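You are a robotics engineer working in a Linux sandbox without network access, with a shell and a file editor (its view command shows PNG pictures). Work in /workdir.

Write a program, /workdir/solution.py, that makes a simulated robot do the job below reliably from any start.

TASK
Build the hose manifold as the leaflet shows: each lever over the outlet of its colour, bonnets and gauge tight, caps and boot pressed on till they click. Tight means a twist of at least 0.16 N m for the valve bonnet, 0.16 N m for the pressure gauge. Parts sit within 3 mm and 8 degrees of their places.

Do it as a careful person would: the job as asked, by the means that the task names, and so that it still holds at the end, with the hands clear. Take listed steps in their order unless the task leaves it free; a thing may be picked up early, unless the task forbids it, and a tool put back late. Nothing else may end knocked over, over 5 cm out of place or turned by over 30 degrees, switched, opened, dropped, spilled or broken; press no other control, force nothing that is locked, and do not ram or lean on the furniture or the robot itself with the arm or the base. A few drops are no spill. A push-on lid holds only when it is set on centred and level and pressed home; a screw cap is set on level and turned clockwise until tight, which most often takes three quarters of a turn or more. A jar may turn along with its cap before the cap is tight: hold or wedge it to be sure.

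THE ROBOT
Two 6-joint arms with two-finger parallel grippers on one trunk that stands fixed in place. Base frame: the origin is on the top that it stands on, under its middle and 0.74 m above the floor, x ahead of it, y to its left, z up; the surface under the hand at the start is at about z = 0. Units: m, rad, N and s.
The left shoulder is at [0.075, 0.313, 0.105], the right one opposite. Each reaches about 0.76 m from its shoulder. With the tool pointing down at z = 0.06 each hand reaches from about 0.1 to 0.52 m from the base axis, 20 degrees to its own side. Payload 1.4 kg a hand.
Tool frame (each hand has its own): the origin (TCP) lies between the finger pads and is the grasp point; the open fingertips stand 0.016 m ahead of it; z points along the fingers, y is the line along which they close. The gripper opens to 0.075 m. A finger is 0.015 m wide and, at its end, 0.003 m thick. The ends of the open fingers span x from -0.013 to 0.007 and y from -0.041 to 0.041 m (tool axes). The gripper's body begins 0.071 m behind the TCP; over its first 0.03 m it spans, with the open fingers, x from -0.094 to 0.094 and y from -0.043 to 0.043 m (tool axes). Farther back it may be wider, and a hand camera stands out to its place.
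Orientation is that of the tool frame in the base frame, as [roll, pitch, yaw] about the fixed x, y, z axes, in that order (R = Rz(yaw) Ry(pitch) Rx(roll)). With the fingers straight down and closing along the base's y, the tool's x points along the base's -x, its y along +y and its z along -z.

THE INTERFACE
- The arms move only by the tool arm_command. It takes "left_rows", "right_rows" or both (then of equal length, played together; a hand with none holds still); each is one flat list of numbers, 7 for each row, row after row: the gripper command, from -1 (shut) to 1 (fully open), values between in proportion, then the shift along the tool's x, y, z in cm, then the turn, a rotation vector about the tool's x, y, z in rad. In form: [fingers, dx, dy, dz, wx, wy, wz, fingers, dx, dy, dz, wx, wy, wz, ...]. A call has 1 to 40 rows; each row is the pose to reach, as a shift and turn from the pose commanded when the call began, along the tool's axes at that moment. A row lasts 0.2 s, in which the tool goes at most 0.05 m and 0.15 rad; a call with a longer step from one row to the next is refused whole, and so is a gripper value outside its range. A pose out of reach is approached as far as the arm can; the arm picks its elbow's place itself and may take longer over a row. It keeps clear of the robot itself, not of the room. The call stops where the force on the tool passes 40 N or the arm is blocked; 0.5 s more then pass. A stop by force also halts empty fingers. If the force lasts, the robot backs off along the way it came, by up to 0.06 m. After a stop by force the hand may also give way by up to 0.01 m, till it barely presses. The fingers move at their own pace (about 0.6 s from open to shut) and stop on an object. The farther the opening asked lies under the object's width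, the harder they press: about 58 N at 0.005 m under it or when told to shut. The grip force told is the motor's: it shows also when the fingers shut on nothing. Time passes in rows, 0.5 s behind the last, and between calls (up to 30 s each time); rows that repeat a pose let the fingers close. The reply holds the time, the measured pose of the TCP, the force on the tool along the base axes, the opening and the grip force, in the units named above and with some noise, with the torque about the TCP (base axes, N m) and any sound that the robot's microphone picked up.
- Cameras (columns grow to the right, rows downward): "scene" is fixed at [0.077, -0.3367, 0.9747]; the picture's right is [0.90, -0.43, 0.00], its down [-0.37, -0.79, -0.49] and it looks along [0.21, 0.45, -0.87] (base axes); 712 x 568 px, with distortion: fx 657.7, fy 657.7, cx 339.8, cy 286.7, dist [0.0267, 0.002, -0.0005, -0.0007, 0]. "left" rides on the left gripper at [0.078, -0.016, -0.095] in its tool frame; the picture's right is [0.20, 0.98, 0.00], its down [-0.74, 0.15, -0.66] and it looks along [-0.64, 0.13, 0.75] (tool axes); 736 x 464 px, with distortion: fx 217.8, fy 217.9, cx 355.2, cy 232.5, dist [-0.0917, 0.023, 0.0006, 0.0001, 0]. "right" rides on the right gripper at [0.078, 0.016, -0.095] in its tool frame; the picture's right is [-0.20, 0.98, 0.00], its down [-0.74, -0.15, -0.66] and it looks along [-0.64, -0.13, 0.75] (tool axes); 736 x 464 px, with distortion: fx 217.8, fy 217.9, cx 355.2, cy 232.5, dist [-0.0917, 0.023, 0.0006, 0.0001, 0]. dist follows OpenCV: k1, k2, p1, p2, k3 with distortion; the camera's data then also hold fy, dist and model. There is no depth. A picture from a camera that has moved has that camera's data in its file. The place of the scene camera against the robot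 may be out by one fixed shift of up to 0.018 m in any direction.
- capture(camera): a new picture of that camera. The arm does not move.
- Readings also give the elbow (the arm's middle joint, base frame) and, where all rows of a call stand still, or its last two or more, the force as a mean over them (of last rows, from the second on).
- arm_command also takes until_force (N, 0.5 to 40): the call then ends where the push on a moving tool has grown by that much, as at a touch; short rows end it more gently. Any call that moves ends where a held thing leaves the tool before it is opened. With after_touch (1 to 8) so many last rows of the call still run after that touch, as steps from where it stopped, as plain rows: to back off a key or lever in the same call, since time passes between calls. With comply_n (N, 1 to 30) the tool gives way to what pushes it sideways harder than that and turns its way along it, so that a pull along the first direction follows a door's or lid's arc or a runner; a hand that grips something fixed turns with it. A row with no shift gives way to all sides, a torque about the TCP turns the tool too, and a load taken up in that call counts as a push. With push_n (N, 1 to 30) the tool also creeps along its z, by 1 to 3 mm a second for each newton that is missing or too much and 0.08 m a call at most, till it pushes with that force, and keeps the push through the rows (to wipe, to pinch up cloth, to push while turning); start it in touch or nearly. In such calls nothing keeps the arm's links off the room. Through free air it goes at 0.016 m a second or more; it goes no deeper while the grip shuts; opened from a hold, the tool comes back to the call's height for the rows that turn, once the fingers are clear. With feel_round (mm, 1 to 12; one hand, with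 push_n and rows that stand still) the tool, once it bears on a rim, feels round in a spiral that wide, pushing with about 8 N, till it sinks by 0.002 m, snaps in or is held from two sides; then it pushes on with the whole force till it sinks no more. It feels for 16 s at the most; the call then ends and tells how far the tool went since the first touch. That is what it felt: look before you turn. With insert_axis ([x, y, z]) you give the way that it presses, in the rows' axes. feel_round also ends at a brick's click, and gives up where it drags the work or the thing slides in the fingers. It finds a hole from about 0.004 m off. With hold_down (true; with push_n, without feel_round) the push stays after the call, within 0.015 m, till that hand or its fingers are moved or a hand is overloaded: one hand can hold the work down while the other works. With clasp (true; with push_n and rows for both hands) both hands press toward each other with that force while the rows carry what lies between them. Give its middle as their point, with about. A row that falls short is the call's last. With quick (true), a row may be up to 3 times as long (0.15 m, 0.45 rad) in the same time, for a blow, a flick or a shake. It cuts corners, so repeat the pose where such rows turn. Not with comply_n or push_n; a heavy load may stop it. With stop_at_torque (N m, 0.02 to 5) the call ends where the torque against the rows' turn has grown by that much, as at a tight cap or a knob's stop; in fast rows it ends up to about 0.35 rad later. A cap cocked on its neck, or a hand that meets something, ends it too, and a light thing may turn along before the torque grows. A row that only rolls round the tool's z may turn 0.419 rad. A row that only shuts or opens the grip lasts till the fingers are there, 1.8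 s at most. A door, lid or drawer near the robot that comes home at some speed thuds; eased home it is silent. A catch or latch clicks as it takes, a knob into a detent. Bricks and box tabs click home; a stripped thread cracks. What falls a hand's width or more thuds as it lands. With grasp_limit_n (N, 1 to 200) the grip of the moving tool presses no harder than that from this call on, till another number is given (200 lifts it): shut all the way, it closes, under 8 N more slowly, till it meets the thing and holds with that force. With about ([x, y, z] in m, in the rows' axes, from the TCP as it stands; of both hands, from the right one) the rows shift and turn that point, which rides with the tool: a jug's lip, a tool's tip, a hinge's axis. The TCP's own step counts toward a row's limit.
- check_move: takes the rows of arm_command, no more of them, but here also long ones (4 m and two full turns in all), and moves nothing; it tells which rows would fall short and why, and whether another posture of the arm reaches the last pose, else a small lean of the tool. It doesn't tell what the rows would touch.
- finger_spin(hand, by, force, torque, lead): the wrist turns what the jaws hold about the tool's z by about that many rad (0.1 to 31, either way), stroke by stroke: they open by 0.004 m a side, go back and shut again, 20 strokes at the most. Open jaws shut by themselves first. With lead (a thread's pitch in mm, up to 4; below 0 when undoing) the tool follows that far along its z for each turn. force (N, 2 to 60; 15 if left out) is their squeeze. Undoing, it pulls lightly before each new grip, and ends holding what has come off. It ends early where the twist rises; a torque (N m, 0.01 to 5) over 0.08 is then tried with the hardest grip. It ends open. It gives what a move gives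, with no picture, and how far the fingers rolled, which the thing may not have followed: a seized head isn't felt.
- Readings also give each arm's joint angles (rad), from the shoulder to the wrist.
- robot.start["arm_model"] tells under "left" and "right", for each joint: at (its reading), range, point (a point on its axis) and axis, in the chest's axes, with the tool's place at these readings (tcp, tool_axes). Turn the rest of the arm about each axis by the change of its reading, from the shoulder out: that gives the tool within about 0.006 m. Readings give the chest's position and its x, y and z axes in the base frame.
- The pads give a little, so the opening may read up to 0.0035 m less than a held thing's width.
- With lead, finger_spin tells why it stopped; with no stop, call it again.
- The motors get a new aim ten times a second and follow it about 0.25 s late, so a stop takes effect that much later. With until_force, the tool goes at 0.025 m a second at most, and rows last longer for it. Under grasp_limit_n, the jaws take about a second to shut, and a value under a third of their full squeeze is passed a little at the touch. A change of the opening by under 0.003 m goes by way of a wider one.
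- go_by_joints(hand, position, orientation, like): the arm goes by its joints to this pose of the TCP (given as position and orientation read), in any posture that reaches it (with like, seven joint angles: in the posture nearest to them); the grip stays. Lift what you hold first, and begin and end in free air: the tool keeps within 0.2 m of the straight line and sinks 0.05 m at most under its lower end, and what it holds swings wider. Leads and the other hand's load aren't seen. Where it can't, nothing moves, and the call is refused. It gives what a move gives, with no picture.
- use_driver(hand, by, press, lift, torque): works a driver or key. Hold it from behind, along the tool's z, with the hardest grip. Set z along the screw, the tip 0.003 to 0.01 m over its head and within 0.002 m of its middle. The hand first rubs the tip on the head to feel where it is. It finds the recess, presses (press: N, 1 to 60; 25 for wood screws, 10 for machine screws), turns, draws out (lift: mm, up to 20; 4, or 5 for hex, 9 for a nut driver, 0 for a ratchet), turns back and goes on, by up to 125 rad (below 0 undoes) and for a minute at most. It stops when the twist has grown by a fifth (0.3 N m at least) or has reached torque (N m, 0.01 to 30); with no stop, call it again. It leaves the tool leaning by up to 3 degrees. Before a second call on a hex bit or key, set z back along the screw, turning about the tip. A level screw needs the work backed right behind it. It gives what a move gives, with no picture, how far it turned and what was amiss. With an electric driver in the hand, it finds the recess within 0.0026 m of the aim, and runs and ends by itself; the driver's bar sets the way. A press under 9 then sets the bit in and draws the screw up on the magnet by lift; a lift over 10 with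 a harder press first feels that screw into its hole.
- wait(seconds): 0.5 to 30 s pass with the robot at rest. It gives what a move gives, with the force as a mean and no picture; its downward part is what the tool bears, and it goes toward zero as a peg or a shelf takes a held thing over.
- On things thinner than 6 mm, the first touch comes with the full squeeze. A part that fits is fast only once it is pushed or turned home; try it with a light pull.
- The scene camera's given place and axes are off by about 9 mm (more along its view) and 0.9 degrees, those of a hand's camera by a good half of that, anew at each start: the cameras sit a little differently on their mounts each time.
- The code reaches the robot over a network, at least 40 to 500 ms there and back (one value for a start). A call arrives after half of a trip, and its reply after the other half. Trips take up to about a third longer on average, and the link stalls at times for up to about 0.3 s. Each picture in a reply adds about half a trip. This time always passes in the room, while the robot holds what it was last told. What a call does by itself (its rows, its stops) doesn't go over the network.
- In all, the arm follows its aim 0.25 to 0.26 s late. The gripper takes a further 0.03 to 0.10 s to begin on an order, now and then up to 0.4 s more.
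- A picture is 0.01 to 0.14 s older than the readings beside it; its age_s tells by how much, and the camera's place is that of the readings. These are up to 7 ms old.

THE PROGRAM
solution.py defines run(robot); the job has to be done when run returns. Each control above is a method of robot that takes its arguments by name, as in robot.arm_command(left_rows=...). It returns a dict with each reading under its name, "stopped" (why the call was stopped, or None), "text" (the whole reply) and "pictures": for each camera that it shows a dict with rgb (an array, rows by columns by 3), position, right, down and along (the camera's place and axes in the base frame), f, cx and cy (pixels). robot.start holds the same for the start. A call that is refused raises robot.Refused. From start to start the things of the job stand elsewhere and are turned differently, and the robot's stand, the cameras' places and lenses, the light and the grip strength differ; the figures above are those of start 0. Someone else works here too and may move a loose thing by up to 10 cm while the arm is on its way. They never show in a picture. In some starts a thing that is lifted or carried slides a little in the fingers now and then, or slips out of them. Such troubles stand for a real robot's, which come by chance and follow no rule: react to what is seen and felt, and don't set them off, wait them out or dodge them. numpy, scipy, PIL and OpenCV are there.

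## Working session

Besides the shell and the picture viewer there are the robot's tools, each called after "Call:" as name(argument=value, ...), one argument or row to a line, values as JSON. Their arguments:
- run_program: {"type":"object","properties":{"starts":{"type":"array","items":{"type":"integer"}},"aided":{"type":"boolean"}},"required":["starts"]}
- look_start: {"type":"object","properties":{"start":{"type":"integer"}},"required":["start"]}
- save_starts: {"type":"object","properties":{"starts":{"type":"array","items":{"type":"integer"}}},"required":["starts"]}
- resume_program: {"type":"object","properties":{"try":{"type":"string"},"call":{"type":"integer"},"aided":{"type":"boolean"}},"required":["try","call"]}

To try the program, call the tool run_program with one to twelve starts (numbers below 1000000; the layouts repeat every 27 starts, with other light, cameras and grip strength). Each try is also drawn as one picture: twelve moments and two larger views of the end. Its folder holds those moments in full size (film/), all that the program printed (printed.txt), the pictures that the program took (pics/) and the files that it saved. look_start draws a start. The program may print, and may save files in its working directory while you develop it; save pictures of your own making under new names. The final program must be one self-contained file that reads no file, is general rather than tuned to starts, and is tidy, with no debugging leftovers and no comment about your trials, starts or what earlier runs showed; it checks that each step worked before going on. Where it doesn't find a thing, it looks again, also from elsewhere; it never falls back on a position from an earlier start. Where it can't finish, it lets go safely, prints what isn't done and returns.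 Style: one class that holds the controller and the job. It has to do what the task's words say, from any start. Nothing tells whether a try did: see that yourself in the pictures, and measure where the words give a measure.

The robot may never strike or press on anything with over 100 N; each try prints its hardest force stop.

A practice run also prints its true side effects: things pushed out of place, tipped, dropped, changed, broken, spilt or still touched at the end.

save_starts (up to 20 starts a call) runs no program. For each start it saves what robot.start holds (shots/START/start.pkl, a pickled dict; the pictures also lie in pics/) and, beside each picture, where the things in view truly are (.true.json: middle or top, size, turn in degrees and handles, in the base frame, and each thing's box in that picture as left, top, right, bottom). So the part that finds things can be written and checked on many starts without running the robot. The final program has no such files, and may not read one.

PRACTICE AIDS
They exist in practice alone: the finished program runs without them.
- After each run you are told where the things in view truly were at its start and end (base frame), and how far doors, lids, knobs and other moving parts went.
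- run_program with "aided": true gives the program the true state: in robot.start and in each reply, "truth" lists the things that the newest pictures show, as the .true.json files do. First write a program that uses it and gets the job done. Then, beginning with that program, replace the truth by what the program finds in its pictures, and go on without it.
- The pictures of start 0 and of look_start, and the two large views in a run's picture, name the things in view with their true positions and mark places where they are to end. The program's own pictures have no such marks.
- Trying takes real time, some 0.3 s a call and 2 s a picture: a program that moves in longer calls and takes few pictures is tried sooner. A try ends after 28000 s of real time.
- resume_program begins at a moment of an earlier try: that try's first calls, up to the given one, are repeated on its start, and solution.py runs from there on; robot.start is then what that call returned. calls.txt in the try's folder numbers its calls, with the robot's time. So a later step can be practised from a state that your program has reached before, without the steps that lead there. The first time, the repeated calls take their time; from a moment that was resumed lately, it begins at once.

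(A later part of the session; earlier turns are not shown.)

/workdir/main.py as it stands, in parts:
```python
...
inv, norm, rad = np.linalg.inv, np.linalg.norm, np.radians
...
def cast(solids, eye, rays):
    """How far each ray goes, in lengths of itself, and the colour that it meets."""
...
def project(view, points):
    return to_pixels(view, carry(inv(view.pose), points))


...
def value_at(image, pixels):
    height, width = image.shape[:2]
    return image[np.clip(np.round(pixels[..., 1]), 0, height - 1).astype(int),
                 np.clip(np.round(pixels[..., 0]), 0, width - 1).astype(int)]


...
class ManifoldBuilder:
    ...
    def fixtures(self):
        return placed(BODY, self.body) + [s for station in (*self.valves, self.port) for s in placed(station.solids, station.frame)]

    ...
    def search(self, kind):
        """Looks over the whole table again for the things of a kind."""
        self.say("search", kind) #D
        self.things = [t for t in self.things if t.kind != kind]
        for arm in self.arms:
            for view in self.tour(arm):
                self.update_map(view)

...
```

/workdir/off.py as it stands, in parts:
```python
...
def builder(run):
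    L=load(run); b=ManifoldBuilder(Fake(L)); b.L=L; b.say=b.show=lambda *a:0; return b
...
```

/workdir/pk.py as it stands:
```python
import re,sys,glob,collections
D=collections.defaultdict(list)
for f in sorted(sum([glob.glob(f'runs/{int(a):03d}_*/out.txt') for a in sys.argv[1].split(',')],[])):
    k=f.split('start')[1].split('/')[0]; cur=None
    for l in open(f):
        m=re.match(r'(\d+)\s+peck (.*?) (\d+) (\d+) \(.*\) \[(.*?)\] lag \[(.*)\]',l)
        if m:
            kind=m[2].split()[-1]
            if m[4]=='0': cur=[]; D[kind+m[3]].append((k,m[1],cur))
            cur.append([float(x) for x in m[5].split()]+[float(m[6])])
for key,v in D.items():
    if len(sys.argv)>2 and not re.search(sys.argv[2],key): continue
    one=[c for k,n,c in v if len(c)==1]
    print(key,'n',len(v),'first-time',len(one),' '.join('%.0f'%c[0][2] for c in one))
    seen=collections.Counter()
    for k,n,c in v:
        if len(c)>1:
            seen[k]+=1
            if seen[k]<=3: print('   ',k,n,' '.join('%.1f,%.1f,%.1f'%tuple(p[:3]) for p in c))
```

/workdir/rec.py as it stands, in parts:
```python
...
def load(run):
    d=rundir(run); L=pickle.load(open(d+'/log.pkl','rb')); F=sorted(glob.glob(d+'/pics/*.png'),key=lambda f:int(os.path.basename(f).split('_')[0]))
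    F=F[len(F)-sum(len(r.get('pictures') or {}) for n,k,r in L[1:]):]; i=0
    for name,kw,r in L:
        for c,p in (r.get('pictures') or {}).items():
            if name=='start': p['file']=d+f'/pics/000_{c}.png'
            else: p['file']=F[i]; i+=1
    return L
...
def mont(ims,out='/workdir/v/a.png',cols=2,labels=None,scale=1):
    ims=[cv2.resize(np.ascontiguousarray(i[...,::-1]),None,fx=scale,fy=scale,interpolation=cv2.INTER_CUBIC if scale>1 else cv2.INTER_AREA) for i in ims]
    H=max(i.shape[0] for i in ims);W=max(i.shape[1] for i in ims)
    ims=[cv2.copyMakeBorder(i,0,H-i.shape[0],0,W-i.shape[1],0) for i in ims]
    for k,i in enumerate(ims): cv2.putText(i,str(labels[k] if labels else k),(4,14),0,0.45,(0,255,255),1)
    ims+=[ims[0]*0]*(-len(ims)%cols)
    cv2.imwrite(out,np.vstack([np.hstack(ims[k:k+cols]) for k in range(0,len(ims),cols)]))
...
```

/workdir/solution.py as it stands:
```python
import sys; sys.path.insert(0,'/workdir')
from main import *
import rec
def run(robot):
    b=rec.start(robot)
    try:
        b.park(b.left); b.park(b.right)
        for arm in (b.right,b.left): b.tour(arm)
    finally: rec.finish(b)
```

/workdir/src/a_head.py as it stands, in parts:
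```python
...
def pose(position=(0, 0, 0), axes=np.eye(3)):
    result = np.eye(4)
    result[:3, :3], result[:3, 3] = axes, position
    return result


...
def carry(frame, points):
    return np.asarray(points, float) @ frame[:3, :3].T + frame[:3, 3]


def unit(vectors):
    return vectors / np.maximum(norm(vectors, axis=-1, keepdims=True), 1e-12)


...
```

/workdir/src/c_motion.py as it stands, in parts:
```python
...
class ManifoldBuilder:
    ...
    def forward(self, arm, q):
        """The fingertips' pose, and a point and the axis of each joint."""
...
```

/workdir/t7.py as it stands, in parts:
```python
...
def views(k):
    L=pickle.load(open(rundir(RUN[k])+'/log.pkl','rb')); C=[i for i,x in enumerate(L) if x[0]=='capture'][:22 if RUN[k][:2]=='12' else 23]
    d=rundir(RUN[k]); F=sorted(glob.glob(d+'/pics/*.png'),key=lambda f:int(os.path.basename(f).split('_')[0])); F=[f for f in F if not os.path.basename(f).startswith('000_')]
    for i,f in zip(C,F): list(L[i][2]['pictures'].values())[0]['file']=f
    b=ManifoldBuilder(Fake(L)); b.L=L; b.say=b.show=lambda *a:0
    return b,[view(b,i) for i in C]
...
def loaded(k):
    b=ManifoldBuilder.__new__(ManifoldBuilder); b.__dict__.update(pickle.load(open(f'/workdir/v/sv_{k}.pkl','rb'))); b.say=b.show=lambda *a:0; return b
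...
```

```bash
cd /workdir; ls runs/032_start15; cat runs/032_start15/solution.py 2>/dev/null | head -40; python - <<'E'
import pickle,collections,re
C=pickle.load(open('/workdir/runs/032_start15/checks.pkl','rb'))
print(type(C),len(C)); 
it=list(C.items()) if isinstance(C,dict) else C
print(it[0])
T=collections.Counter(re.sub(r'[-\d.]+','#',str(x[-1] if not isinstance(x[-1],dict) else x[-1]['text']))[:420] for x in it)
for t,n in T.most_common(8): print(n,t)
E
```

```text
calls.txt
checks.pkl
film
film.png
out.txt
pics
printed.txt
solution.py
import sys; sys.path.insert(0,'/workdir')
from main import *
import rec,pickle
def run(robot):
    b=rec.start(robot); a=b.left; R=[]
    b.park(b.left); b.park(b.right)
    def check(arm,goal):
        path=[p for p in b.swing(arm,b.tip(arm),moved(goal,UP*0.09))][::3]+[moved(goal,UP*0.06),moved(goal,UP*0.03),goal]
        origin=inv(b.forward(arm,arm.aim)[0]@inv(TIP)); rows=[]
        for p in path:
            s=origin@p@inv(TIP); rows+=[0.4,*s[:3,3]*100,*turn_of(s[:3,:3])]
        try: r=robot.check_move(**{arm.name+'_rows':[float(x) for x in rows]})
        except robot.Refused as e: r={'text':'REFUSED '+str(e)}
        return len(path),r
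    b.fly(a,hand_pose(a.base+[0.17,0,0.13],0,rad(10)))
    for r in (0.09,0.11,0.13,0.16):
        for z in (0.003,0.062):
            for yaw in (0,30,60,90,110):
                for tilt in (-20,-8,4,16,28):
                    g=hand_pose(a.base+[r,0,z],rad(yaw),rad(tilt)); q=b.joints_for(a,g)
                    if q is not None: R.append((r,z,yaw,tilt,q,*check(a,g)))
    pickle.dump(R,open('checks.pkl','wb'))
<class 'list'> 186
(0.09, 0.003, 0, -20, array([-1.19907182e-04, -5.04141261e-02,  2.44554684e+00,  1.09550099e+00,
        1.57088840e+00, -1.08941299e-04]), 5, {'stopped': None, 'text': "left hand would fall short: row 4, 5 (row 4: the arm would meet the robot's body; short by 0.031 m and 0.0 rad; no clear posture reaches the last pose from here; it does with the tool turned by [0.0, 0.262, 0.0] rad about the base axes)", 'left hand would fall short': "row 4, 5 (row 4: the arm would meet the robot's body; short by 0.031 m and 0.0 rad; no clear posture reaches the last pose from here; it does with the tool turned by [0.0, 0.262, 0.0] rad about the base axes)", 'truth': [{'name': 'manifold body', 'centre': [0.452, 0.356, 0.04], 'size': [0.25, 0.208, 0.08], 'yaw': -86.0, 'tilt': 0, 'foot_top_z': [0.0, 0.08]}, {'name': 'valve plug', 'centre': [0.484, 0.563, 0.052], 'size': [0.032, 0.032, 0.104], 'yaw': 142.0, 'tilt': 0, 'foot_top_z': [0.0, 0.104]}, {'name': 'gland ring', 'centre': [0.12, 0.496, 0.007], 'size': [0.032, 0.032, 0.014], 'yaw': -35.0, 'tilt': 0, 'foot_top_z': [0.0, 0.014]}, {'name': 'spacer collar', 'centre': [0.415, -0.117, 0.005], 'size': [0.027, 0.027, 0.009], 'yaw': 103.0, 'tilt': 0, 'foot_top_z': [0.0, 0.009]}, {'name': 'valve lever', 'centre': [0.617, 0.024, 0.008], 'size': [0.023, 0.102, 0.016], 'yaw': 172.0, 'tilt': 0, 'foot_top_z': [0.0, 0.016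]}, {'name': 'valve plug', 'centre': [0.293, 0.483, 0.052], 'size': [0.032, 0.032, 0.104], 'yaw': 106.0, 'tilt': 0, 'foot_top_z': [0.0, 0.104]}, {'name': 'gland ring', 'centre': [0.545, 0.618, 0.007], 'size': [0.032, 0.032, 0.014], 'yaw': -167.0, 'tilt': 0, 'foot_top_z': [0.0, 0.014]}, {'name': 'spacer collar', 'centre': [0.152, 0.315, 0.005], 'size': [0.027, 0.027, 0.009], 'yaw': 152.0, 'tilt': 0, 'foot_top_z': [0.0, 0.009]}, {'name': 'valve lever', 'centre': [0.277, -0.032, 0.008], 'size': [0.023, 0.102, 0.016], 'yaw': 104.0, 'tilt': 0, 'foot_top_z': [0.0, 0.016]}, {'name': 'valve plug', 'centre': [0.175, 0.397, 0.052], 'size': [0.032, 0.032, 0.104], 'yaw': -37.0, 'tilt': 0, 'foot_top_z': [0.0, 0.104]}, {'name': 'gland ring', 'centre': [0.221, 0.579, 0.007], 'size': [0.032, 0.032, 0.014], 'yaw': -37.0, 'tilt': 0, 'foot_top_z': [0.0, 0.014]}, {'name': 'spacer collar', 'centre': [0.368, 0.132, 0.005], 'size': [0.027, 0.027, 0.009], 'yaw': 159.0, 'tilt': 0, 'foot_top_z': [0.0, 0.009]}, {'name': 'valve lever', 'centre': [0.516, 0.064, 0.008], 'size': [0.023, 0.102, 0.016], 'yaw': -110.0, 'tilt': 0, 'foot_top_z': [0.0, 0.016]}, {'name': 'valve bonnet', 'centre': [0.309, 0.615, 0.011], 'size': [0.052, 0.052, 0.022], 'yaw': -127.0, 'tilt': 0, 'foot_top_z': [0.0, 0.022]}, {'name': 'stem cap', 'centre': [0.124, -0.098, 0.007], 'size': [0.019, 0.019, 0.013], 'yaw': 71.0, 'tilt': 0, 'foot_top_z': [0.0, 0.013]}, {'name': 'valve bonnet', 'centre': [0.443, 0.659, 0.011], 'size': [0.052, 0.052, 0.022], 'yaw': 177.0, 'tilt': 0, 'foot_top_z': [0.0, 0.022]}], 'pictures': {}})
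54 every row is in reach
21 left hand would fall short: row #, #, # (row #: the arm would meet the robot's body; short by # m and # rad; no clear posture reaches the last pose from here; it does with the tool turned by [#, #, #] rad about the base axes)
18 left hand would fall short: row #, # (row #: the arm would meet the robot's body; short by # m and # rad; no clear posture reaches the last pose from here; it does with the tool turned by [#, #, #] rad about the base axes)
14 left hand would fall short: row #, # (row #: joint # at its end (# is at the shoulder); short by # m and # rad; another posture of the arm reaches the last pose)
11 left hand would fall short: row # (row #: joint # at its end (# is at the shoulder); short by # m and # rad; another posture of the arm reaches the last pose)
7 left hand would fall short: row #, #, # (row #: the arm would meet the robot's body; short by # m and # rad; no clear posture reaches the last pose from here)
7 left hand would fall short: row # (row #: the arm would meet the robot's body; short by # m and # rad; no clear posture reaches the last pose from here; it does with the tool turned by [#, #, #] rad about the base axes)
6 left hand would fall short: row #, #, #, # (row #: the arm would meet the robot's body; short by # m and # rad; no clear posture reaches the last pose from here; it does with the tool turned by [#, #, #] rad about the base axes)
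```

```bash
cd /workdir; python - <<'E'
from rec import *
ims=[cv2.imread(f'/workdir/shots/{k}/pics/000_scene.png')[...,::-1] for k in (1,5,13,23,6,10)]
mont(ims,cols=3,labels=[1,5,13,23,6,10],scale=0.75)
E
```

```text
(no output)
```

View /workdir/v/a.png

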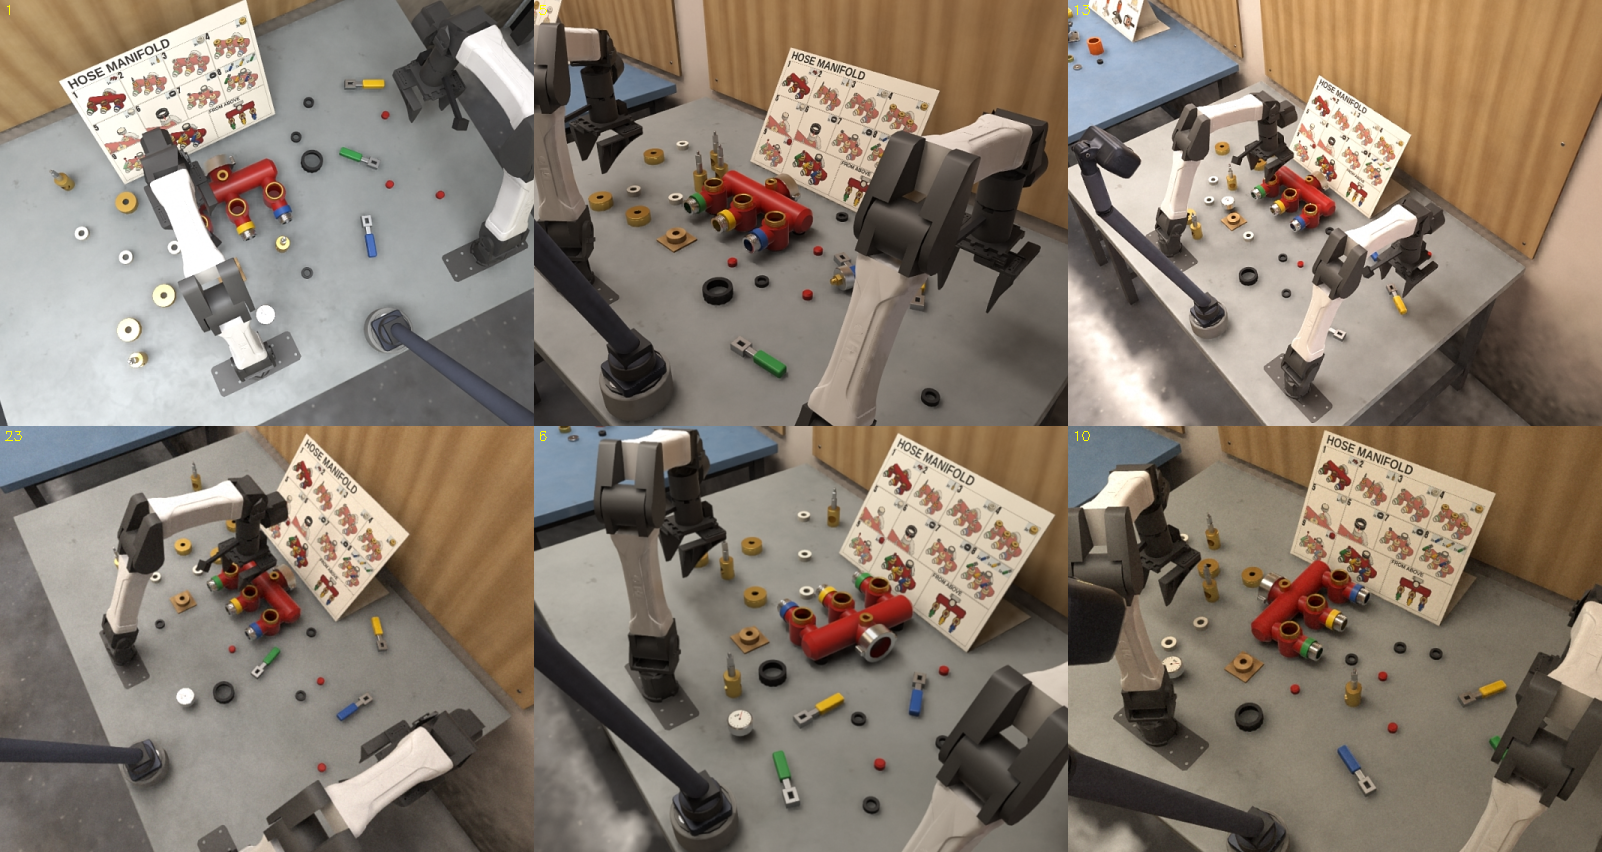

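```bash
cd /workdir; export OMP_NUM_THREADS=1 OPENBLAS_NUM_THREADS=1; cat > t9.py <<'E'
from t7 import *
def full(k):
    b=loaded(k); b0,V=views(k)
    for v,w in zip(b.shots,V): v.image,v.colours,v.open=w.image,w.colours,w.open
    return b
if __name__=='__main__':
  ims=[]
  for k in map(int,sys.argv[1:]):
    b=full(k); X,Y=np.meshgrid(np.arange(0.8,0.4,-0.002),np.arange(0.7,-0.3,-0.002),indexing='ij'); P=np.stack([X,Y,0*X],-1).reshape(-1,3); S=[]
    for v in b.shots:
        px=project(v,P); eye=v.pose[:3,3]; ok=value_at(v.open,px)&(unit(carry(inv(v.pose),P))[:,2]>0.45)&(cast(b.fixtures(),eye,P-eye)[0]>1)
        c=value_at(v.image,px).astype(float); c[~ok]=np.nan; S.append(c)
    im=np.nan_to_num(np.nanmedian(S,0)).reshape(*X.shape,3).astype(np.uint8); ims.append(im)
  mont(ims,cols=3,labels=sys.argv[1:])
E
python t9.py 0 1 5 6 9 10 13 15 18 21 23 24 2>&1 | grep -v -i warn
```

```text
  im=np.nan_to_num(np.nanmedian(S,0)).reshape(*X.shape,3).astype(np.uint8); ims.append(im)
```

View /workdir/v/a.png

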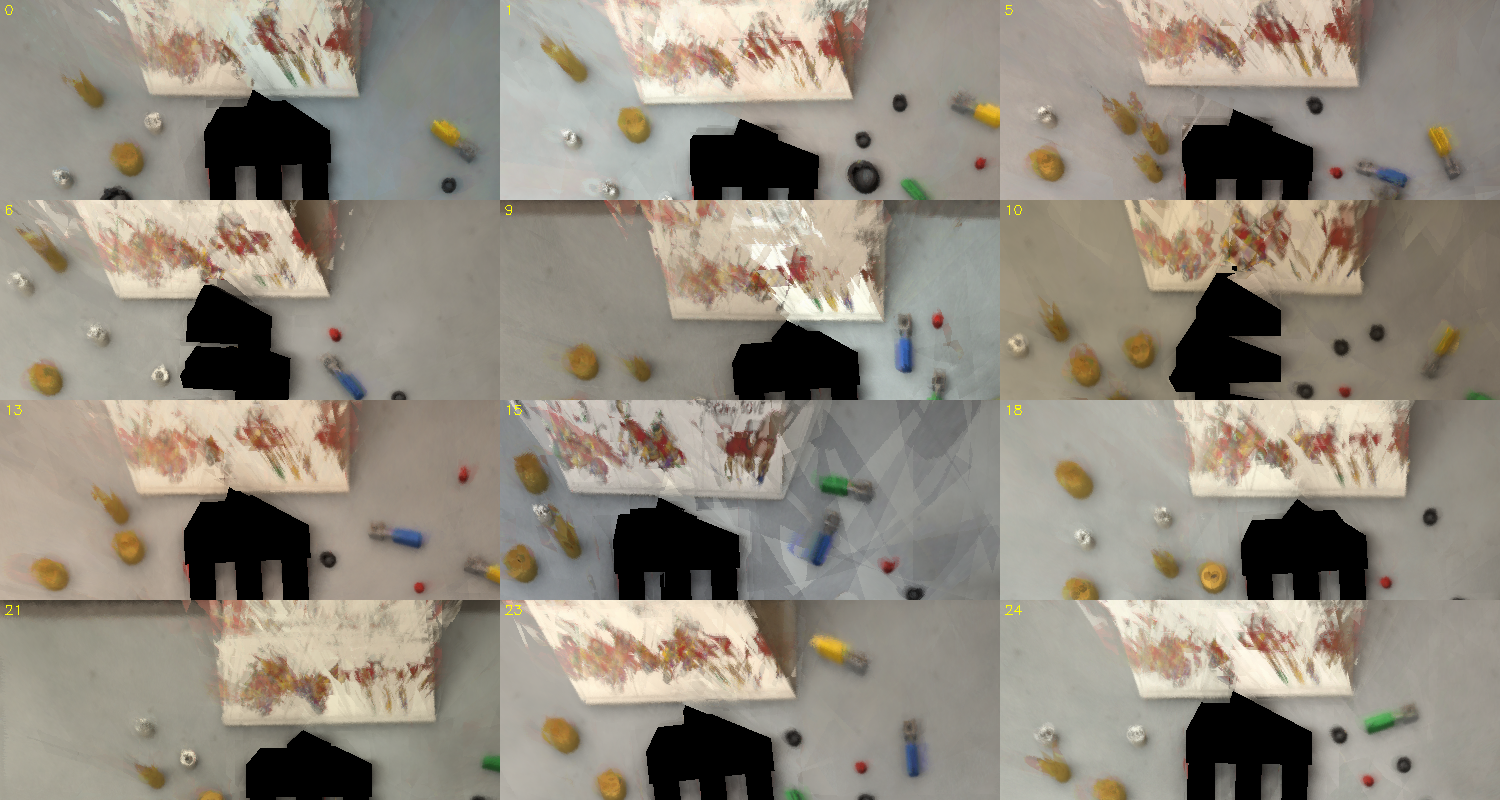

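```bash
cd /workdir; python - <<'E'
import re,numpy as np
for k in (0,1,2,3,5,6):
    seq=[]
    def flush():
        if len(seq)>1: print(k,seq[0][0],seq[0][1],' '.join('(%.1f %.1f|%.1f)'%tuple(s[3]) for s in seq))
    one={}
    for l in open(f'runs/031_start{k}/out.txt'):
        m=re.search(r'peck (.*) (\d+) (\d+) \(.*\) \[(.*?)\] lag',l)
        if m:
            if m[3]=='0': flush(); seq=[]
            seq.append((m[1],m[2],int(m[3]),[float(x) for x in m[4].split()]))
    flush()
E
python pk.py 31.0 31.1 31.2 31.3 31.5 31.6 2>&1 | tail -20 | cut -c1-260
```

```text
0 plug 72 (-0.9 0.9|-4.4) (-0.6 0.1|-6.0)
0 plug 72 (0.1 -0.1|2.1) (0.7 0.3|1.0) (2.2 -0.5|1.0) (-0.6 -0.3|1.3) (2.0 0.1|1.2) (-2.2 -0.3|1.7) (0.4 0.9|1.4) (1.8 -1.7|1.7) (-1.1 1.3|1.4) (-1.2 -0.3|1.5) (2.6 0.7|1.5) (-1.9 1.4|1.8)
0 ring 111 (-0.4 -0.5|-1.6) (-0.6 0.1|-10.7)
0 ring 90 (-0.3 0.9|-1.1) (-1.1 1.3|-4.2) (-1.2 1.3|-11.0)
0 bonnet 93 (-0.2 0.2|-5.0) (-0.4 0.0|-6.1)
1 plug 72 (-1.2 0.7|-4.3) (-1.3 0.8|-4.3) (1.3 -1.1|-6.9)
1 ring 111 (-1.0 0.5|-0.3) (-0.9 0.5|-0.3) (0.9 -1.0|0.8) (-1.4 0.7|-9.7)
1 bonnet 72 (0.9 -0.5|-4.1) (0.9 0.1|-4.2) (0.8 0.0|-5.1)
1 cap 120 (-0.7 -0.3|0.3) (-0.1 0.2|0.1) (0.4 -0.6|0.8) (-0.4 0.2|-6.4)
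1 cap 120 (-0.3 -0.3|4.6) (0.7 0.3|4.8) (0.8 -0.0|5.0) (0.8 0.2|5.1) (1.5 -0.1|5.0) (1.4 -0.2|4.9) (1.9 0.1|5.0) (1.8 -0.5|5.1) (2.4 -0.0|5.1) (3.8 -1.4|4.7) (5.8 -1.9|4.5) (7.3 -2.9|4.0)
1 cap 120 (0.5 0.2|5.2) (0.7 -0.5|5.3) (0.7 -0.7|5.3) (0.6 -0.3|5.4) (1.5 -0.3|5.5) (2.1 -0.7|5.4) (3.2 -0.5|5.1) (4.0 -1.2|5.0) (5.0 -1.9|4.7) (6.5 -2.1|4.6) (8.2 -2.9|4.2) (10.1 -2.7|4.1)
1 cap 120 (-0.1 -0.7|5.0) (0.9 0.2|5.4) (1.2 -0.2|5.3) (1.3 0.2|5.6) (1.5 -0.4|5.6) (1.5 0.3|5.3) (1.2 -0.6|5.6) (1.4 0.0|5.6) (1.0 -0.4|5.7) (1.4 -0.2|5.7) (2.5 -0.3|5.5) (3.6 -0.6|5.4)
1 cap 120 (0.5 -0.1|4.3) (0.7 0.4|5.0) (0.9 0.3|4.9) (0.9 0.3|5.0) (1.6 0.1|5.0) (1.2 -0.1|5.1) (1.8 0.2|5.0) (1.6 -0.4|5.3) (3.0 -0.5|4.9) (4.4 -1.2|4.6) (5.8 -1.4|4.5) (7.5 -1.8|3.9)
1 cap 120 (0.8 -0.3|5.1) (1.0 0.2|5.3) (1.3 0.3|5.3) (1.3 0.1|5.4) (1.6 0.1|5.4) (1.9 -0.1|5.3) (2.5 -0.3|5.1) (4.0 -1.3|4.8) (5.5 -1.1|4.3) (6.8 -2.4|4.2) (8.6 -2.3|4.0) (9.8 -2.3|4.0)
1 cap 120 (1.3 0.6|5.1) (1.4 0.1|5.1) (1.7 0.2|5.3) (1.4 0.1|5.4) (1.6 0.1|5.5) (1.5 -0.1|5.1) (1.7 -0.0|5.2) (2.2 -0.3|5.3) (3.5 -1.0|4.7) (4.6 -1.8|4.7) (6.7 -1.8|4.4) (9.2 -2.6|4.1)
2 plug 72 (-1.1 0.3|-2.9) (-1.1 -0.0|-3.1) (1.8 0.4|-5.8)
2 plug 72 (-1.2 -0.6|-3.1) (-1.1 0.2|-3.1) (1.3 -0.2|-7.7)
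2 ring 111 (0.0 0.3|-0.5) (0.2 0.4|-0.6) (0.6 -0.0|0.1) (-0.5 0.8|-9.3)
2 gauge 79 (-1.0 -0.4|-1.7) (-0.2 -0.3|-1.6) (0.0 0.0|-1.7) (-1.6 -0.6|-1.7) (1.6 0.2|-1.9) (-2.6 0.3|-1.9) (0.0 -0.0|-1.9)
2 yellow lever 111 (0.3 0.3|-1.7) (-1.1 0.3|-7.9)
2 cap 120 (0.6 -0.1|4.4) (-0.1 0.3|4.5) (1.1 -1.2|4.5) (-0.7 0.5|4.9) (4.7 -0.1|4.2) (2.2 0.1|3.9) (1.5 0.3|3.8) (1.6 -0.5|3.8) (-0.7 0.3|4.2) (-0.8 0.2|4.5) (2.7 -0.7|4.0) (2.0 -0.7|4.0)
2 cap 120 (0.7 -0.2|5.4) (1.5 1.1|5.3) (1.4 0.3|5.5) (1.1 0.1|5.6) (1.3 -0.5|5.6) (-0.3 0.6|4.9) (-0.1 0.7|4.9) (0.2 0.1|4.9) (0.1 0.5|4.9) (0.1 -0.4|5.3) (0.4 -0.0|5.1) (0.8 0.3|5.0)
2 cap 120 (0.8 -0.4|3.5) (0.8 -0.4|3.5) (0.9 -0.6|3.5) (1.0 -0.5|3.5) (2.5 -0.0|3.6) (-1.0 -0.4|3.6) (0.9 -0.5|3.4) (0.6 -0.3|3.6) (0.5 -0.4|3.3) (0.3 -0.3|3.6) (0.9 -0.9|3.6) (-0.3 -0.2|3.4)
2 cap 120 (0.2 -0.1|3.6) (0.5 0.2|3.6) (0.6 0.0|3.4) (0.3 0.1|3.7) (0.6 -0.6|3.8) (-0.3 -0.1|3.6) (0.1 -0.1|3.5) (0.0 -0.6|3.6) (-0.3 0.2|3.6) (-0.5 -0.3|3.7) (4.7 -1.1|3.5) (-0.0 -0.3|3.6)
2 cap 120 (-0.3 0.6|3.6) (0.3 0.3|3.6) (0.8 -1.0|3.4) (0.2 -0.6|3.5) (0.5 -1.2|3.8) (-0.1 -0.4|3.8) (0.1 -0.3|3.5) (-0.0 -0.6|3.7) (0.2 -0.1|3.6) (0.1 -0.4|3.4) (4.4 -0.8|3.5) (-1.1 -0.0|3.7)
2 cap 120 (-0.1 0.2|3.4) (0.7 -0.6|3.7) (0.7 -0.5|3.8) (0.4 -0.4|3.8) (0.6 -0.4|3.9) (-1.9 0.5|3.9) (1.7 1.0|3.8) (0.6 -1.1|3.9) (0.5 -0.9|4.1) (0.4 -1.3|3.8) (1.2 -1.0|3.9) (0.7 -0.6|3.8)
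3 plug 72 (-0.7 0.4|-2.8) (-0.6 -0.1|-2.5) (-0.0 -0.1|-2.7) (-1.4 1.0|-2.2) (1.4 0.2|-3.1) (-2.6 0.8|-3.5) (-1.1 0.7|-4.2) (-1.1 -0.9|-4.2) (-0.6 1.4|-4.4) (-2.5 -0.0|-3.6) (1.8 -0.7|-4.1) (-3.5 1.8|-3.0)
3 plug 72 (-0.7 0.3|-2.6) (1.8 0.4|-7.7)
3 bonnet 72 (1.0 -1.1|-3.0) (1.5 -1.0|-2.3)
3 boot 106 (-0.2 -0.0|-2.3) (1.2 -0.0|-3.3) (2.8 -0.4|-5.0) (-1.0 0.1|-2.0) (2.1 -0.5|-4.2) (-2.3 0.9|-1.9) (1.4 0.1|-4.3) (1.1 -0.4|-4.0) (0.3 0.7|-3.6) (-1.5 -0.8|-2.1) (3.1 -0.1|-4.3) (-3.0 0.4|-1.7)
3 boot 106 (-0.6 -0.3|-2.8) (2.3 -0.3|-6.0)
3 collar 111 (0.1 0.7|-4.0) (0.3 0.4|-4.5) (0.9 -0.6|-3.7) (-0.6 0.6|-3.6) (2.0 -1.5|-2.6) (-1.5 1.1|-3.8) (1.0 0.7|-4.8) (0.4 -0.9|-3.4) (0.1 1.0|-9.1)
3 collar 90 (0.3 -0.1|1.4) (0.5 0.6|1.3) (1.1 0.1|1.2) (-0.3 -0.3|1.4) (1.2 -0.0|1.3) (-0.8 0.3|1.5) (0.9 0.5|1.3) (0.8 -0.8|1.5) (-0.5 0.9|1.4) (-0.4 -0.2|1.6) (1.1 -0.0|1.3) (-0.9 0.4|1.6)
3 collar 90 (0.9 -0.2|0.8) (0.9 -0.8|0.6) (0.9 -0.5|0.6) (-0.5 -0.1|0.9) (1.3 -0.3|0.8) (-0.7 0.4|1.0) (1.2 0.7|0.8) (0.8 -1.0|0.6) (-0.2 0.6|0.9) (-0.5 -0.4|0.9) (1.5 -0.3|0.9) (-0.6 0.2|0.9)
3 collar 90 (0.5 -0.4|0.8) (0.5 -0.3|0.9) (1.3 -0.3|0.5) (-0.0 0.0|0.6) (1.3 -0.1|0.6) (-0.5 0.4|0.7) (1.0 0.3|0.8) (0.7 -0.7|0.6) (0.1 1.0|0.7) (-0.4 -0.6|0.9) (0.9 -0.3|0.6) (-1.5 0.6|0.8)
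3 collar 90 (0.4 -0.2|0.3) (1.0 -0.3|0.1) (1.2 -0.2|-0.1) (0.1 0.3|0.5) (1.5 0.1|0.1) (-0.4 0.5|0.6) (1.4 0.6|0.1) (1.2 -0.9|0.1) (0.2 0.9|0.5) (-0.5 -0.3|0.6) (1.6 -0.3|0.1) (-1.5 0.6|0.5)
3 collar 90 (0.4 -0.1|0.4) (0.7 -0.3|0.5) (1.2 -0.1|0.3) (-0.1 0.1|0.4) (1.7 -0.1|0.4) (-0.5 0.5|0.7) (1.0 0.4|0.7) (1.1 -0.8|0.5) (0.2 0.5|0.7) (0.0 -0.8|0.7) (1.7 0.0|0.5) (-0.4 0.2|1.0)
3 collar 90 (0.8 -0.5|0.4) (0.9 -0.2|0.4) (1.2 -0.4|0.6) (0.2 -0.1|0.6) (1.1 -0.2|0.6) (-1.5 0.5|0.8) (1.4 0.1|0.5) (0.7 -0.8|0.8) (0.7 0.6|0.9) (-0.1 -0.6|0.9) (0.9 -0.1|1.0) (-1.0 0.2|1.3)
5 ring 111 (-0.5 0.4|1.3) (-0.7 0.9|-10.8)
5 ring 111 (-0.1 -0.2|0.2) (-0.4 0.6|0.1) (0.5 0.4|0.4) (-2.1 1.0|-9.8)
5 bonnet 72 (-1.0 0.3|-2.8) (0.3 -0.0|-2.7) (0.0 0.5|-2.8) (-0.1 0.0|-3.0) (-0.1 0.5|-3.0) (-0.4 -0.3|-3.7)
6 ring 111 (0.1 -0.2|-1.3) (2.0 0.3|-1.0) (1.7 0.1|-1.0) (-0.0 0.2|-1.5) (1.8 0.4|-0.9) (-1.3 0.4|-2.3) (1.1 0.7|-1.0) (1.0 -1.0|-1.0) (-1.0 0.3|-2.1) (-0.4 -0.6|-1.4) (1.0 -0.4|-0.9) (-3.6 0.4|-13.6)
6 ring 111 (0.0 0.1|-0.7) (-0.7 -0.0|-1.6) (0.2 -0.4|-1.3) (-0.8 0.1|-2.1) (0.3 0.2|-1.4) (-2.3 -0.2|-9.0)
Traceback (most recent call last):
  File "/workdir/pk.py", line 3, in <module>
    for f in sorted(sum([glob.glob(f'runs/{int(a):03d}_*/out.txt') for a in sys.argv[1].split(',')],[])):
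                                           ~~~^^^
ValueError: invalid literal for int() with base 10: '31.0'
```

```bash
cd /workdir; python - <<'E'
from off import *
import re
C=pickle.load(open('/workdir/runs/032_start15/checks.pkl','rb'))
b=builder('12.15'); a=b.left
def seg(p,u,v):
    t=np.clip((p-u)@(v-u)/norm(v-u)**2,0,1); return norm(p-u-t*(v-u))
R=[]
for r,z,yaw,tilt,q,n,rep in C:
    t=rep['text']; ok='every row' in t; m=re.search(r'short: row ([\d, ]+) \(row (\d+): (.*?);',t)
    rows=[] if ok else [int(x) for x in m[1].split(',')]
    last=n in rows; body=not ok and 'body' in m[3]
    if not ok and not body and last: continue
    tip,P,A=b.forward(a,q)
    cam=carry(tip,[0.078,-0.016,-0.111]); 
    f=lambda p:(min(seg(p,a.base,P[1]),9),seg(p,P[1],P[2]))
    R.append((int(not last),r,z,yaw,tilt,*(np.round(1000*np.array([*f(cam),*f(carry(tip,[0,0,-0.1])),*f(carry(tip,[.09,.03,-0.1])),*f(carry(tip,[.09,-.03,-0.1]))])).astype(int)),rows,n,round(q[2],2)))
for x in sorted(R,key=lambda x:min(x[5:7])):
    if min(x[5:7])<112 and (x[0] or min(x[5:7])>35) or not x[0] and min(x[5:7])>=112: print(*x)
E
```

```text
0 0.09 0.003 0 16 36 38 43 43 48 59 48 59 [2, 3, 4] 4 2.75
0 0.11 0.003 0 -8 38 36 104 104 35 34 35 34 [3, 4] 4 2.49
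0 0.09 0.003 0 -20 48 39 105 105 43 37 42 36 [4, 5] 5 2.45
0 0.11 0.062 0 4 65 40 101 101 59 36 59 36 [4] 4 2.4
0 0.16 0.003 0 16 40 41 113 113 43 50 43 50 [2, 3, 4] 4 2.63
0 0.09 0.003 0 28 45 55 25 27 54 75 54 75 [2, 3, 4] 4 2.82
0 0.13 0.062 0 4 69 52 118 118 60 46 60 46 [4] 4 2.35
1 0.11 0.062 0 -8 84 53 118 116 76 46 76 46 [] 4 2.31
0 0.13 0.003 0 -8 54 53 124 124 47 47 47 47 [3, 4] 4 2.43
0 0.16 0.062 0 16 57 54 124 124 49 48 49 48 [4] 4 2.41
0 0.11 0.003 0 -20 64 56 124 124 55 49 55 49 [5] 5 2.37
1 0.09 0.003 30 -8 58 57 83 83 21 16 72 71 [] 6 2.57
0 0.16 0.003 0 4 57 57 133 133 53 53 53 53 [3, 4] 4 2.47
0 0.09 0.003 30 4 59 59 64 64 36 37 77 77 [3, 4, 5] 5 2.67
1 0.09 0.003 30 -20 67 62 101 101 26 14 74 71 [] 6 2.47
1 0.11 0.003 30 4 64 64 84 84 25 27 80 80 [] 5 2.62
1 0.11 0.062 0 -20 105 64 134 128 96 55 96 55 [2, 3] 5 2.22
0 0.09 0.003 30 16 66 69 48 48 48 59 83 88 [3, 4, 5] 5 2.74
0 0.11 0.003 30 16 66 68 68 68 35 49 83 88 [4, 5] 5 2.71
1 0.13 0.062 0 -8 93 66 136 133 83 58 83 58 [] 4 2.25
1 0.11 0.003 30 -8 69 68 103 103 21 20 79 79 [] 6 2.51
1 0.09 0.062 30 -8 95 69 100 98 71 21 99 78 [3, 4] 6 2.38
0 0.11 0.003 30 28 70 79 55 55 41 72 86 100 [4, 5, 6] 6 2.79
0 0.11 0.062 30 28 70 70 70 70 45 41 83 83 [6] 6 2.55
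0 0.09 0.003 30 28 71 81 37 37 54 81 86 100 [3, 4, 5, 6] 6 2.79
0 0.09 0.062 30 16 79 71 72 72 60 33 88 84 [4, 5] 5 2.5
1 0.09 0.062 30 -20 107 72 113 109 83 27 108 77 [3, 4] 6 2.31
1 0.13 0.003 30 16 72 73 87 87 31 43 88 92 [] 5 2.68
1 0.13 0.003 0 -20 82 73 144 144 71 65 71 64 [] 5 2.29
1 0.13 0.003 30 4 73 73 104 104 27 28 87 87 [] 5 2.57
1 0.13 0.062 30 28 73 73 85 85 35 34 85 85 [] 6 2.54
1 0.13 0.003 30 28 74 81 74 74 35 66 90 102 [] 6 2.77
1 0.16 0.062 0 4 84 74 145 144 73 65 73 65 [] 4 2.28
1 0.11 0.062 30 16 78 75 86 86 48 31 87 86 [] 5 2.48
1 0.11 0.003 30 -20 82 77 121 121 40 32 87 84 [] 6 2.4
1 0.13 0.062 0 -20 117 77 153 145 106 67 106 67 [2, 3] 5 2.14
1 0.11 0.062 30 4 89 78 102 102 57 29 94 87 [] 5 2.4
1 0.16 0.003 0 -8 82 80 154 154 72 72 72 72 [] 4 2.32
1 0.11 0.062 30 -8 102 81 117 115 71 34 104 88 [3] 6 2.32
1 0.13 0.062 30 16 83 81 102 102 42 34 91 91 [] 5 2.45
1 0.13 0.003 30 -8 83 82 122 122 35 35 91 91 [] 6 2.45
1 0.11 0.062 30 -20 117 85 131 126 88 41 117 89 [3, 4] 6 2.24
1 0.16 0.062 30 28 85 85 111 111 37 37 97 97 [] 6 2.51
0 0.09 0.003 60 -20 90 87 92 92 50 45 104 102 [5, 6, 7, 8] 8 2.54
1 0.16 0.003 30 28 87 92 103 103 44 67 103 112 [] 6 2.73
1 0.13 0.062 30 4 96 88 119 119 57 40 100 96 [] 5 2.36
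1 0.16 0.003 30 16 88 89 117 117 44 50 103 104 [] 5 2.61
1 0.16 0.062 0 -8 112 88 164 159 99 78 99 78 [] 4 2.15
0 0.09 0.003 60 -8 91 90 79 79 60 58 108 108 [4, 5, 6, 7] 7 2.62
1 0.13 0.003 30 -20 99 93 141 141 57 50 102 98 [] 6 2.33
1 0.13 0.062 30 -8 112 94 135 133 77 48 113 99 [3] 6 2.27
1 0.16 0.003 30 4 94 94 134 134 48 48 104 104 [] 5 2.48
0 0.09 0.003 60 4 96 96 68 68 73 74 114 114 [4, 5, 6] 6 2.68
1 0.16 0.062 0 -20 138 96 182 168 125 86 125 86 [2, 3] 5 2.02
1 0.16 0.062 30 16 97 97 128 128 49 48 104 104 [] 5 2.4
1 0.13 0.062 30 -20 130 98 150 143 97 55 128 101 [3, 4] 6 2.17
1 0.16 0.003 0 -20 110 98 174 172 97 88 97 88 [] 5 2.17
1 0.11 0.003 60 -20 105 102 112 112 61 57 118 116 [] 8 2.49
0 0.09 0.003 60 16 103 104 61 61 83 88 121 122 [4, 5, 6] 6 2.72
0 0.11 0.003 60 -8 103 103 99 99 65 64 119 119 [6, 7] 7 2.57
0 0.11 0.003 60 4 106 106 88 88 75 75 123 123 [4, 5, 6] 6 2.64
1 0.16 0.003 30 -8 108 107 152 152 63 62 112 112 [] 6 2.35
1 0.16 0.062 30 4 113 107 146 145 70 60 116 113 [] 5 2.29
0 0.09 0.003 90 -20 109 108 80 80 83 79 127 126 [6, 7, 8, 9] 9 2.65
0 0.09 0.003 60 28 110 113 60 60 89 102 126 132 [4, 5, 6, 7] 7 2.74
0 0.11 0.003 60 16 111 112 80 80 84 88 129 130 [4, 5, 6] 6 2.69
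1 0.11 0.062 60 -20 134 111 123 119 99 64 142 123 [3, 4, 5, 6] 8 2.32
0 0.09 0.003 90 -8 118 118 74 74 98 97 136 136 [5, 6, 7, 8] 8 2.69
0 0.09 0.003 110 -20 120 118 70 70 104 99 139 138 [6, 7, 8, 9, 10] 10 2.73
0 0.11 0.003 60 28 118 120 77 77 91 102 135 140 [5, 6, 7] 7 2.72
0 0.11 0.062 60 16 118 118 96 96 87 86 130 130 [5, 6] 6 2.46
0 0.11 0.062 60 4 123 120 104 104 90 80 133 132 [6] 6 2.42
0 0.13 0.003 60 16 122 122 99 99 89 92 140 141 [5, 6] 6 2.65
0 0.11 0.003 90 -20 125 124 98 98 94 92 143 142 [7, 8, 9] 9 2.61
0 0.13 0.062 60 28 125 125 104 104 90 90 139 139 [7] 7 2.46
0 0.09 0.003 90 4 126 126 72 72 111 111 144 144 [5, 6, 7, 8] 8 2.7
0 0.13 0.003 60 28 128 130 95 95 96 106 146 149 [5, 6, 7] 7 2.69
0 0.09 0.003 110 -8 131 131 71 71 120 119 149 149 [6, 7, 8, 9] 9 2.73
0 0.11 0.003 90 -8 132 132 93 93 107 107 150 150 [6, 7, 8] 8 2.65
0 0.11 0.003 110 -20 135 135 88 88 116 114 154 154 [7, 8, 9, 10] 10 2.7
0 0.09 0.003 90 16 136 136 75 75 121 123 153 153 [4, 5, 6, 7, 8] 8 2.69
0 0.11 0.003 90 4 140 140 92 92 119 119 158 158 [5, 6, 7, 8] 8 2.66
0 0.09 0.003 110 4 141 141 75 75 132 132 159 159 [5, 6, 7, 8, 9] 9 2.71
0 0.11 0.003 110 -8 146 146 89 89 130 130 165 165 [7, 8, 9] 9 2.7
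0 0.13 0.003 90 -8 148 148 112 112 118 118 166 166 [7, 8] 8 2.6
0 0.11 0.003 90 16 149 149 94 94 130 131 167 167 [5, 6, 7, 8] 8 2.66
0 0.13 0.003 110 -20 152 152 106 106 129 128 171 171 [8, 9, 10] 10 2.67
0 0.13 0.003 90 4 155 155 111 111 129 129 173 173 [7, 8] 8 2.62
0 0.11 0.003 110 4 157 157 94 94 143 143 175 175 [6, 7, 8, 9] 9 2.68
0 0.13 0.003 110 -8 163 163 108 108 143 143 181 181 [7, 8, 9] 9 2.67
0 0.13 0.003 90 16 164 164 113 113 141 141 182 182 [7, 8] 8 2.61
0 0.13 0.003 110 4 174 174 113 113 157 157 192 192 [8, 9] 9 2.64
0 0.13 0.003 90 28 175 176 119 119 151 155 192 193 [8] 8 2.58
0 0.13 0.003 110 16 187 187 122 122 170 170 204 204 [8, 9] 9 2.59
```

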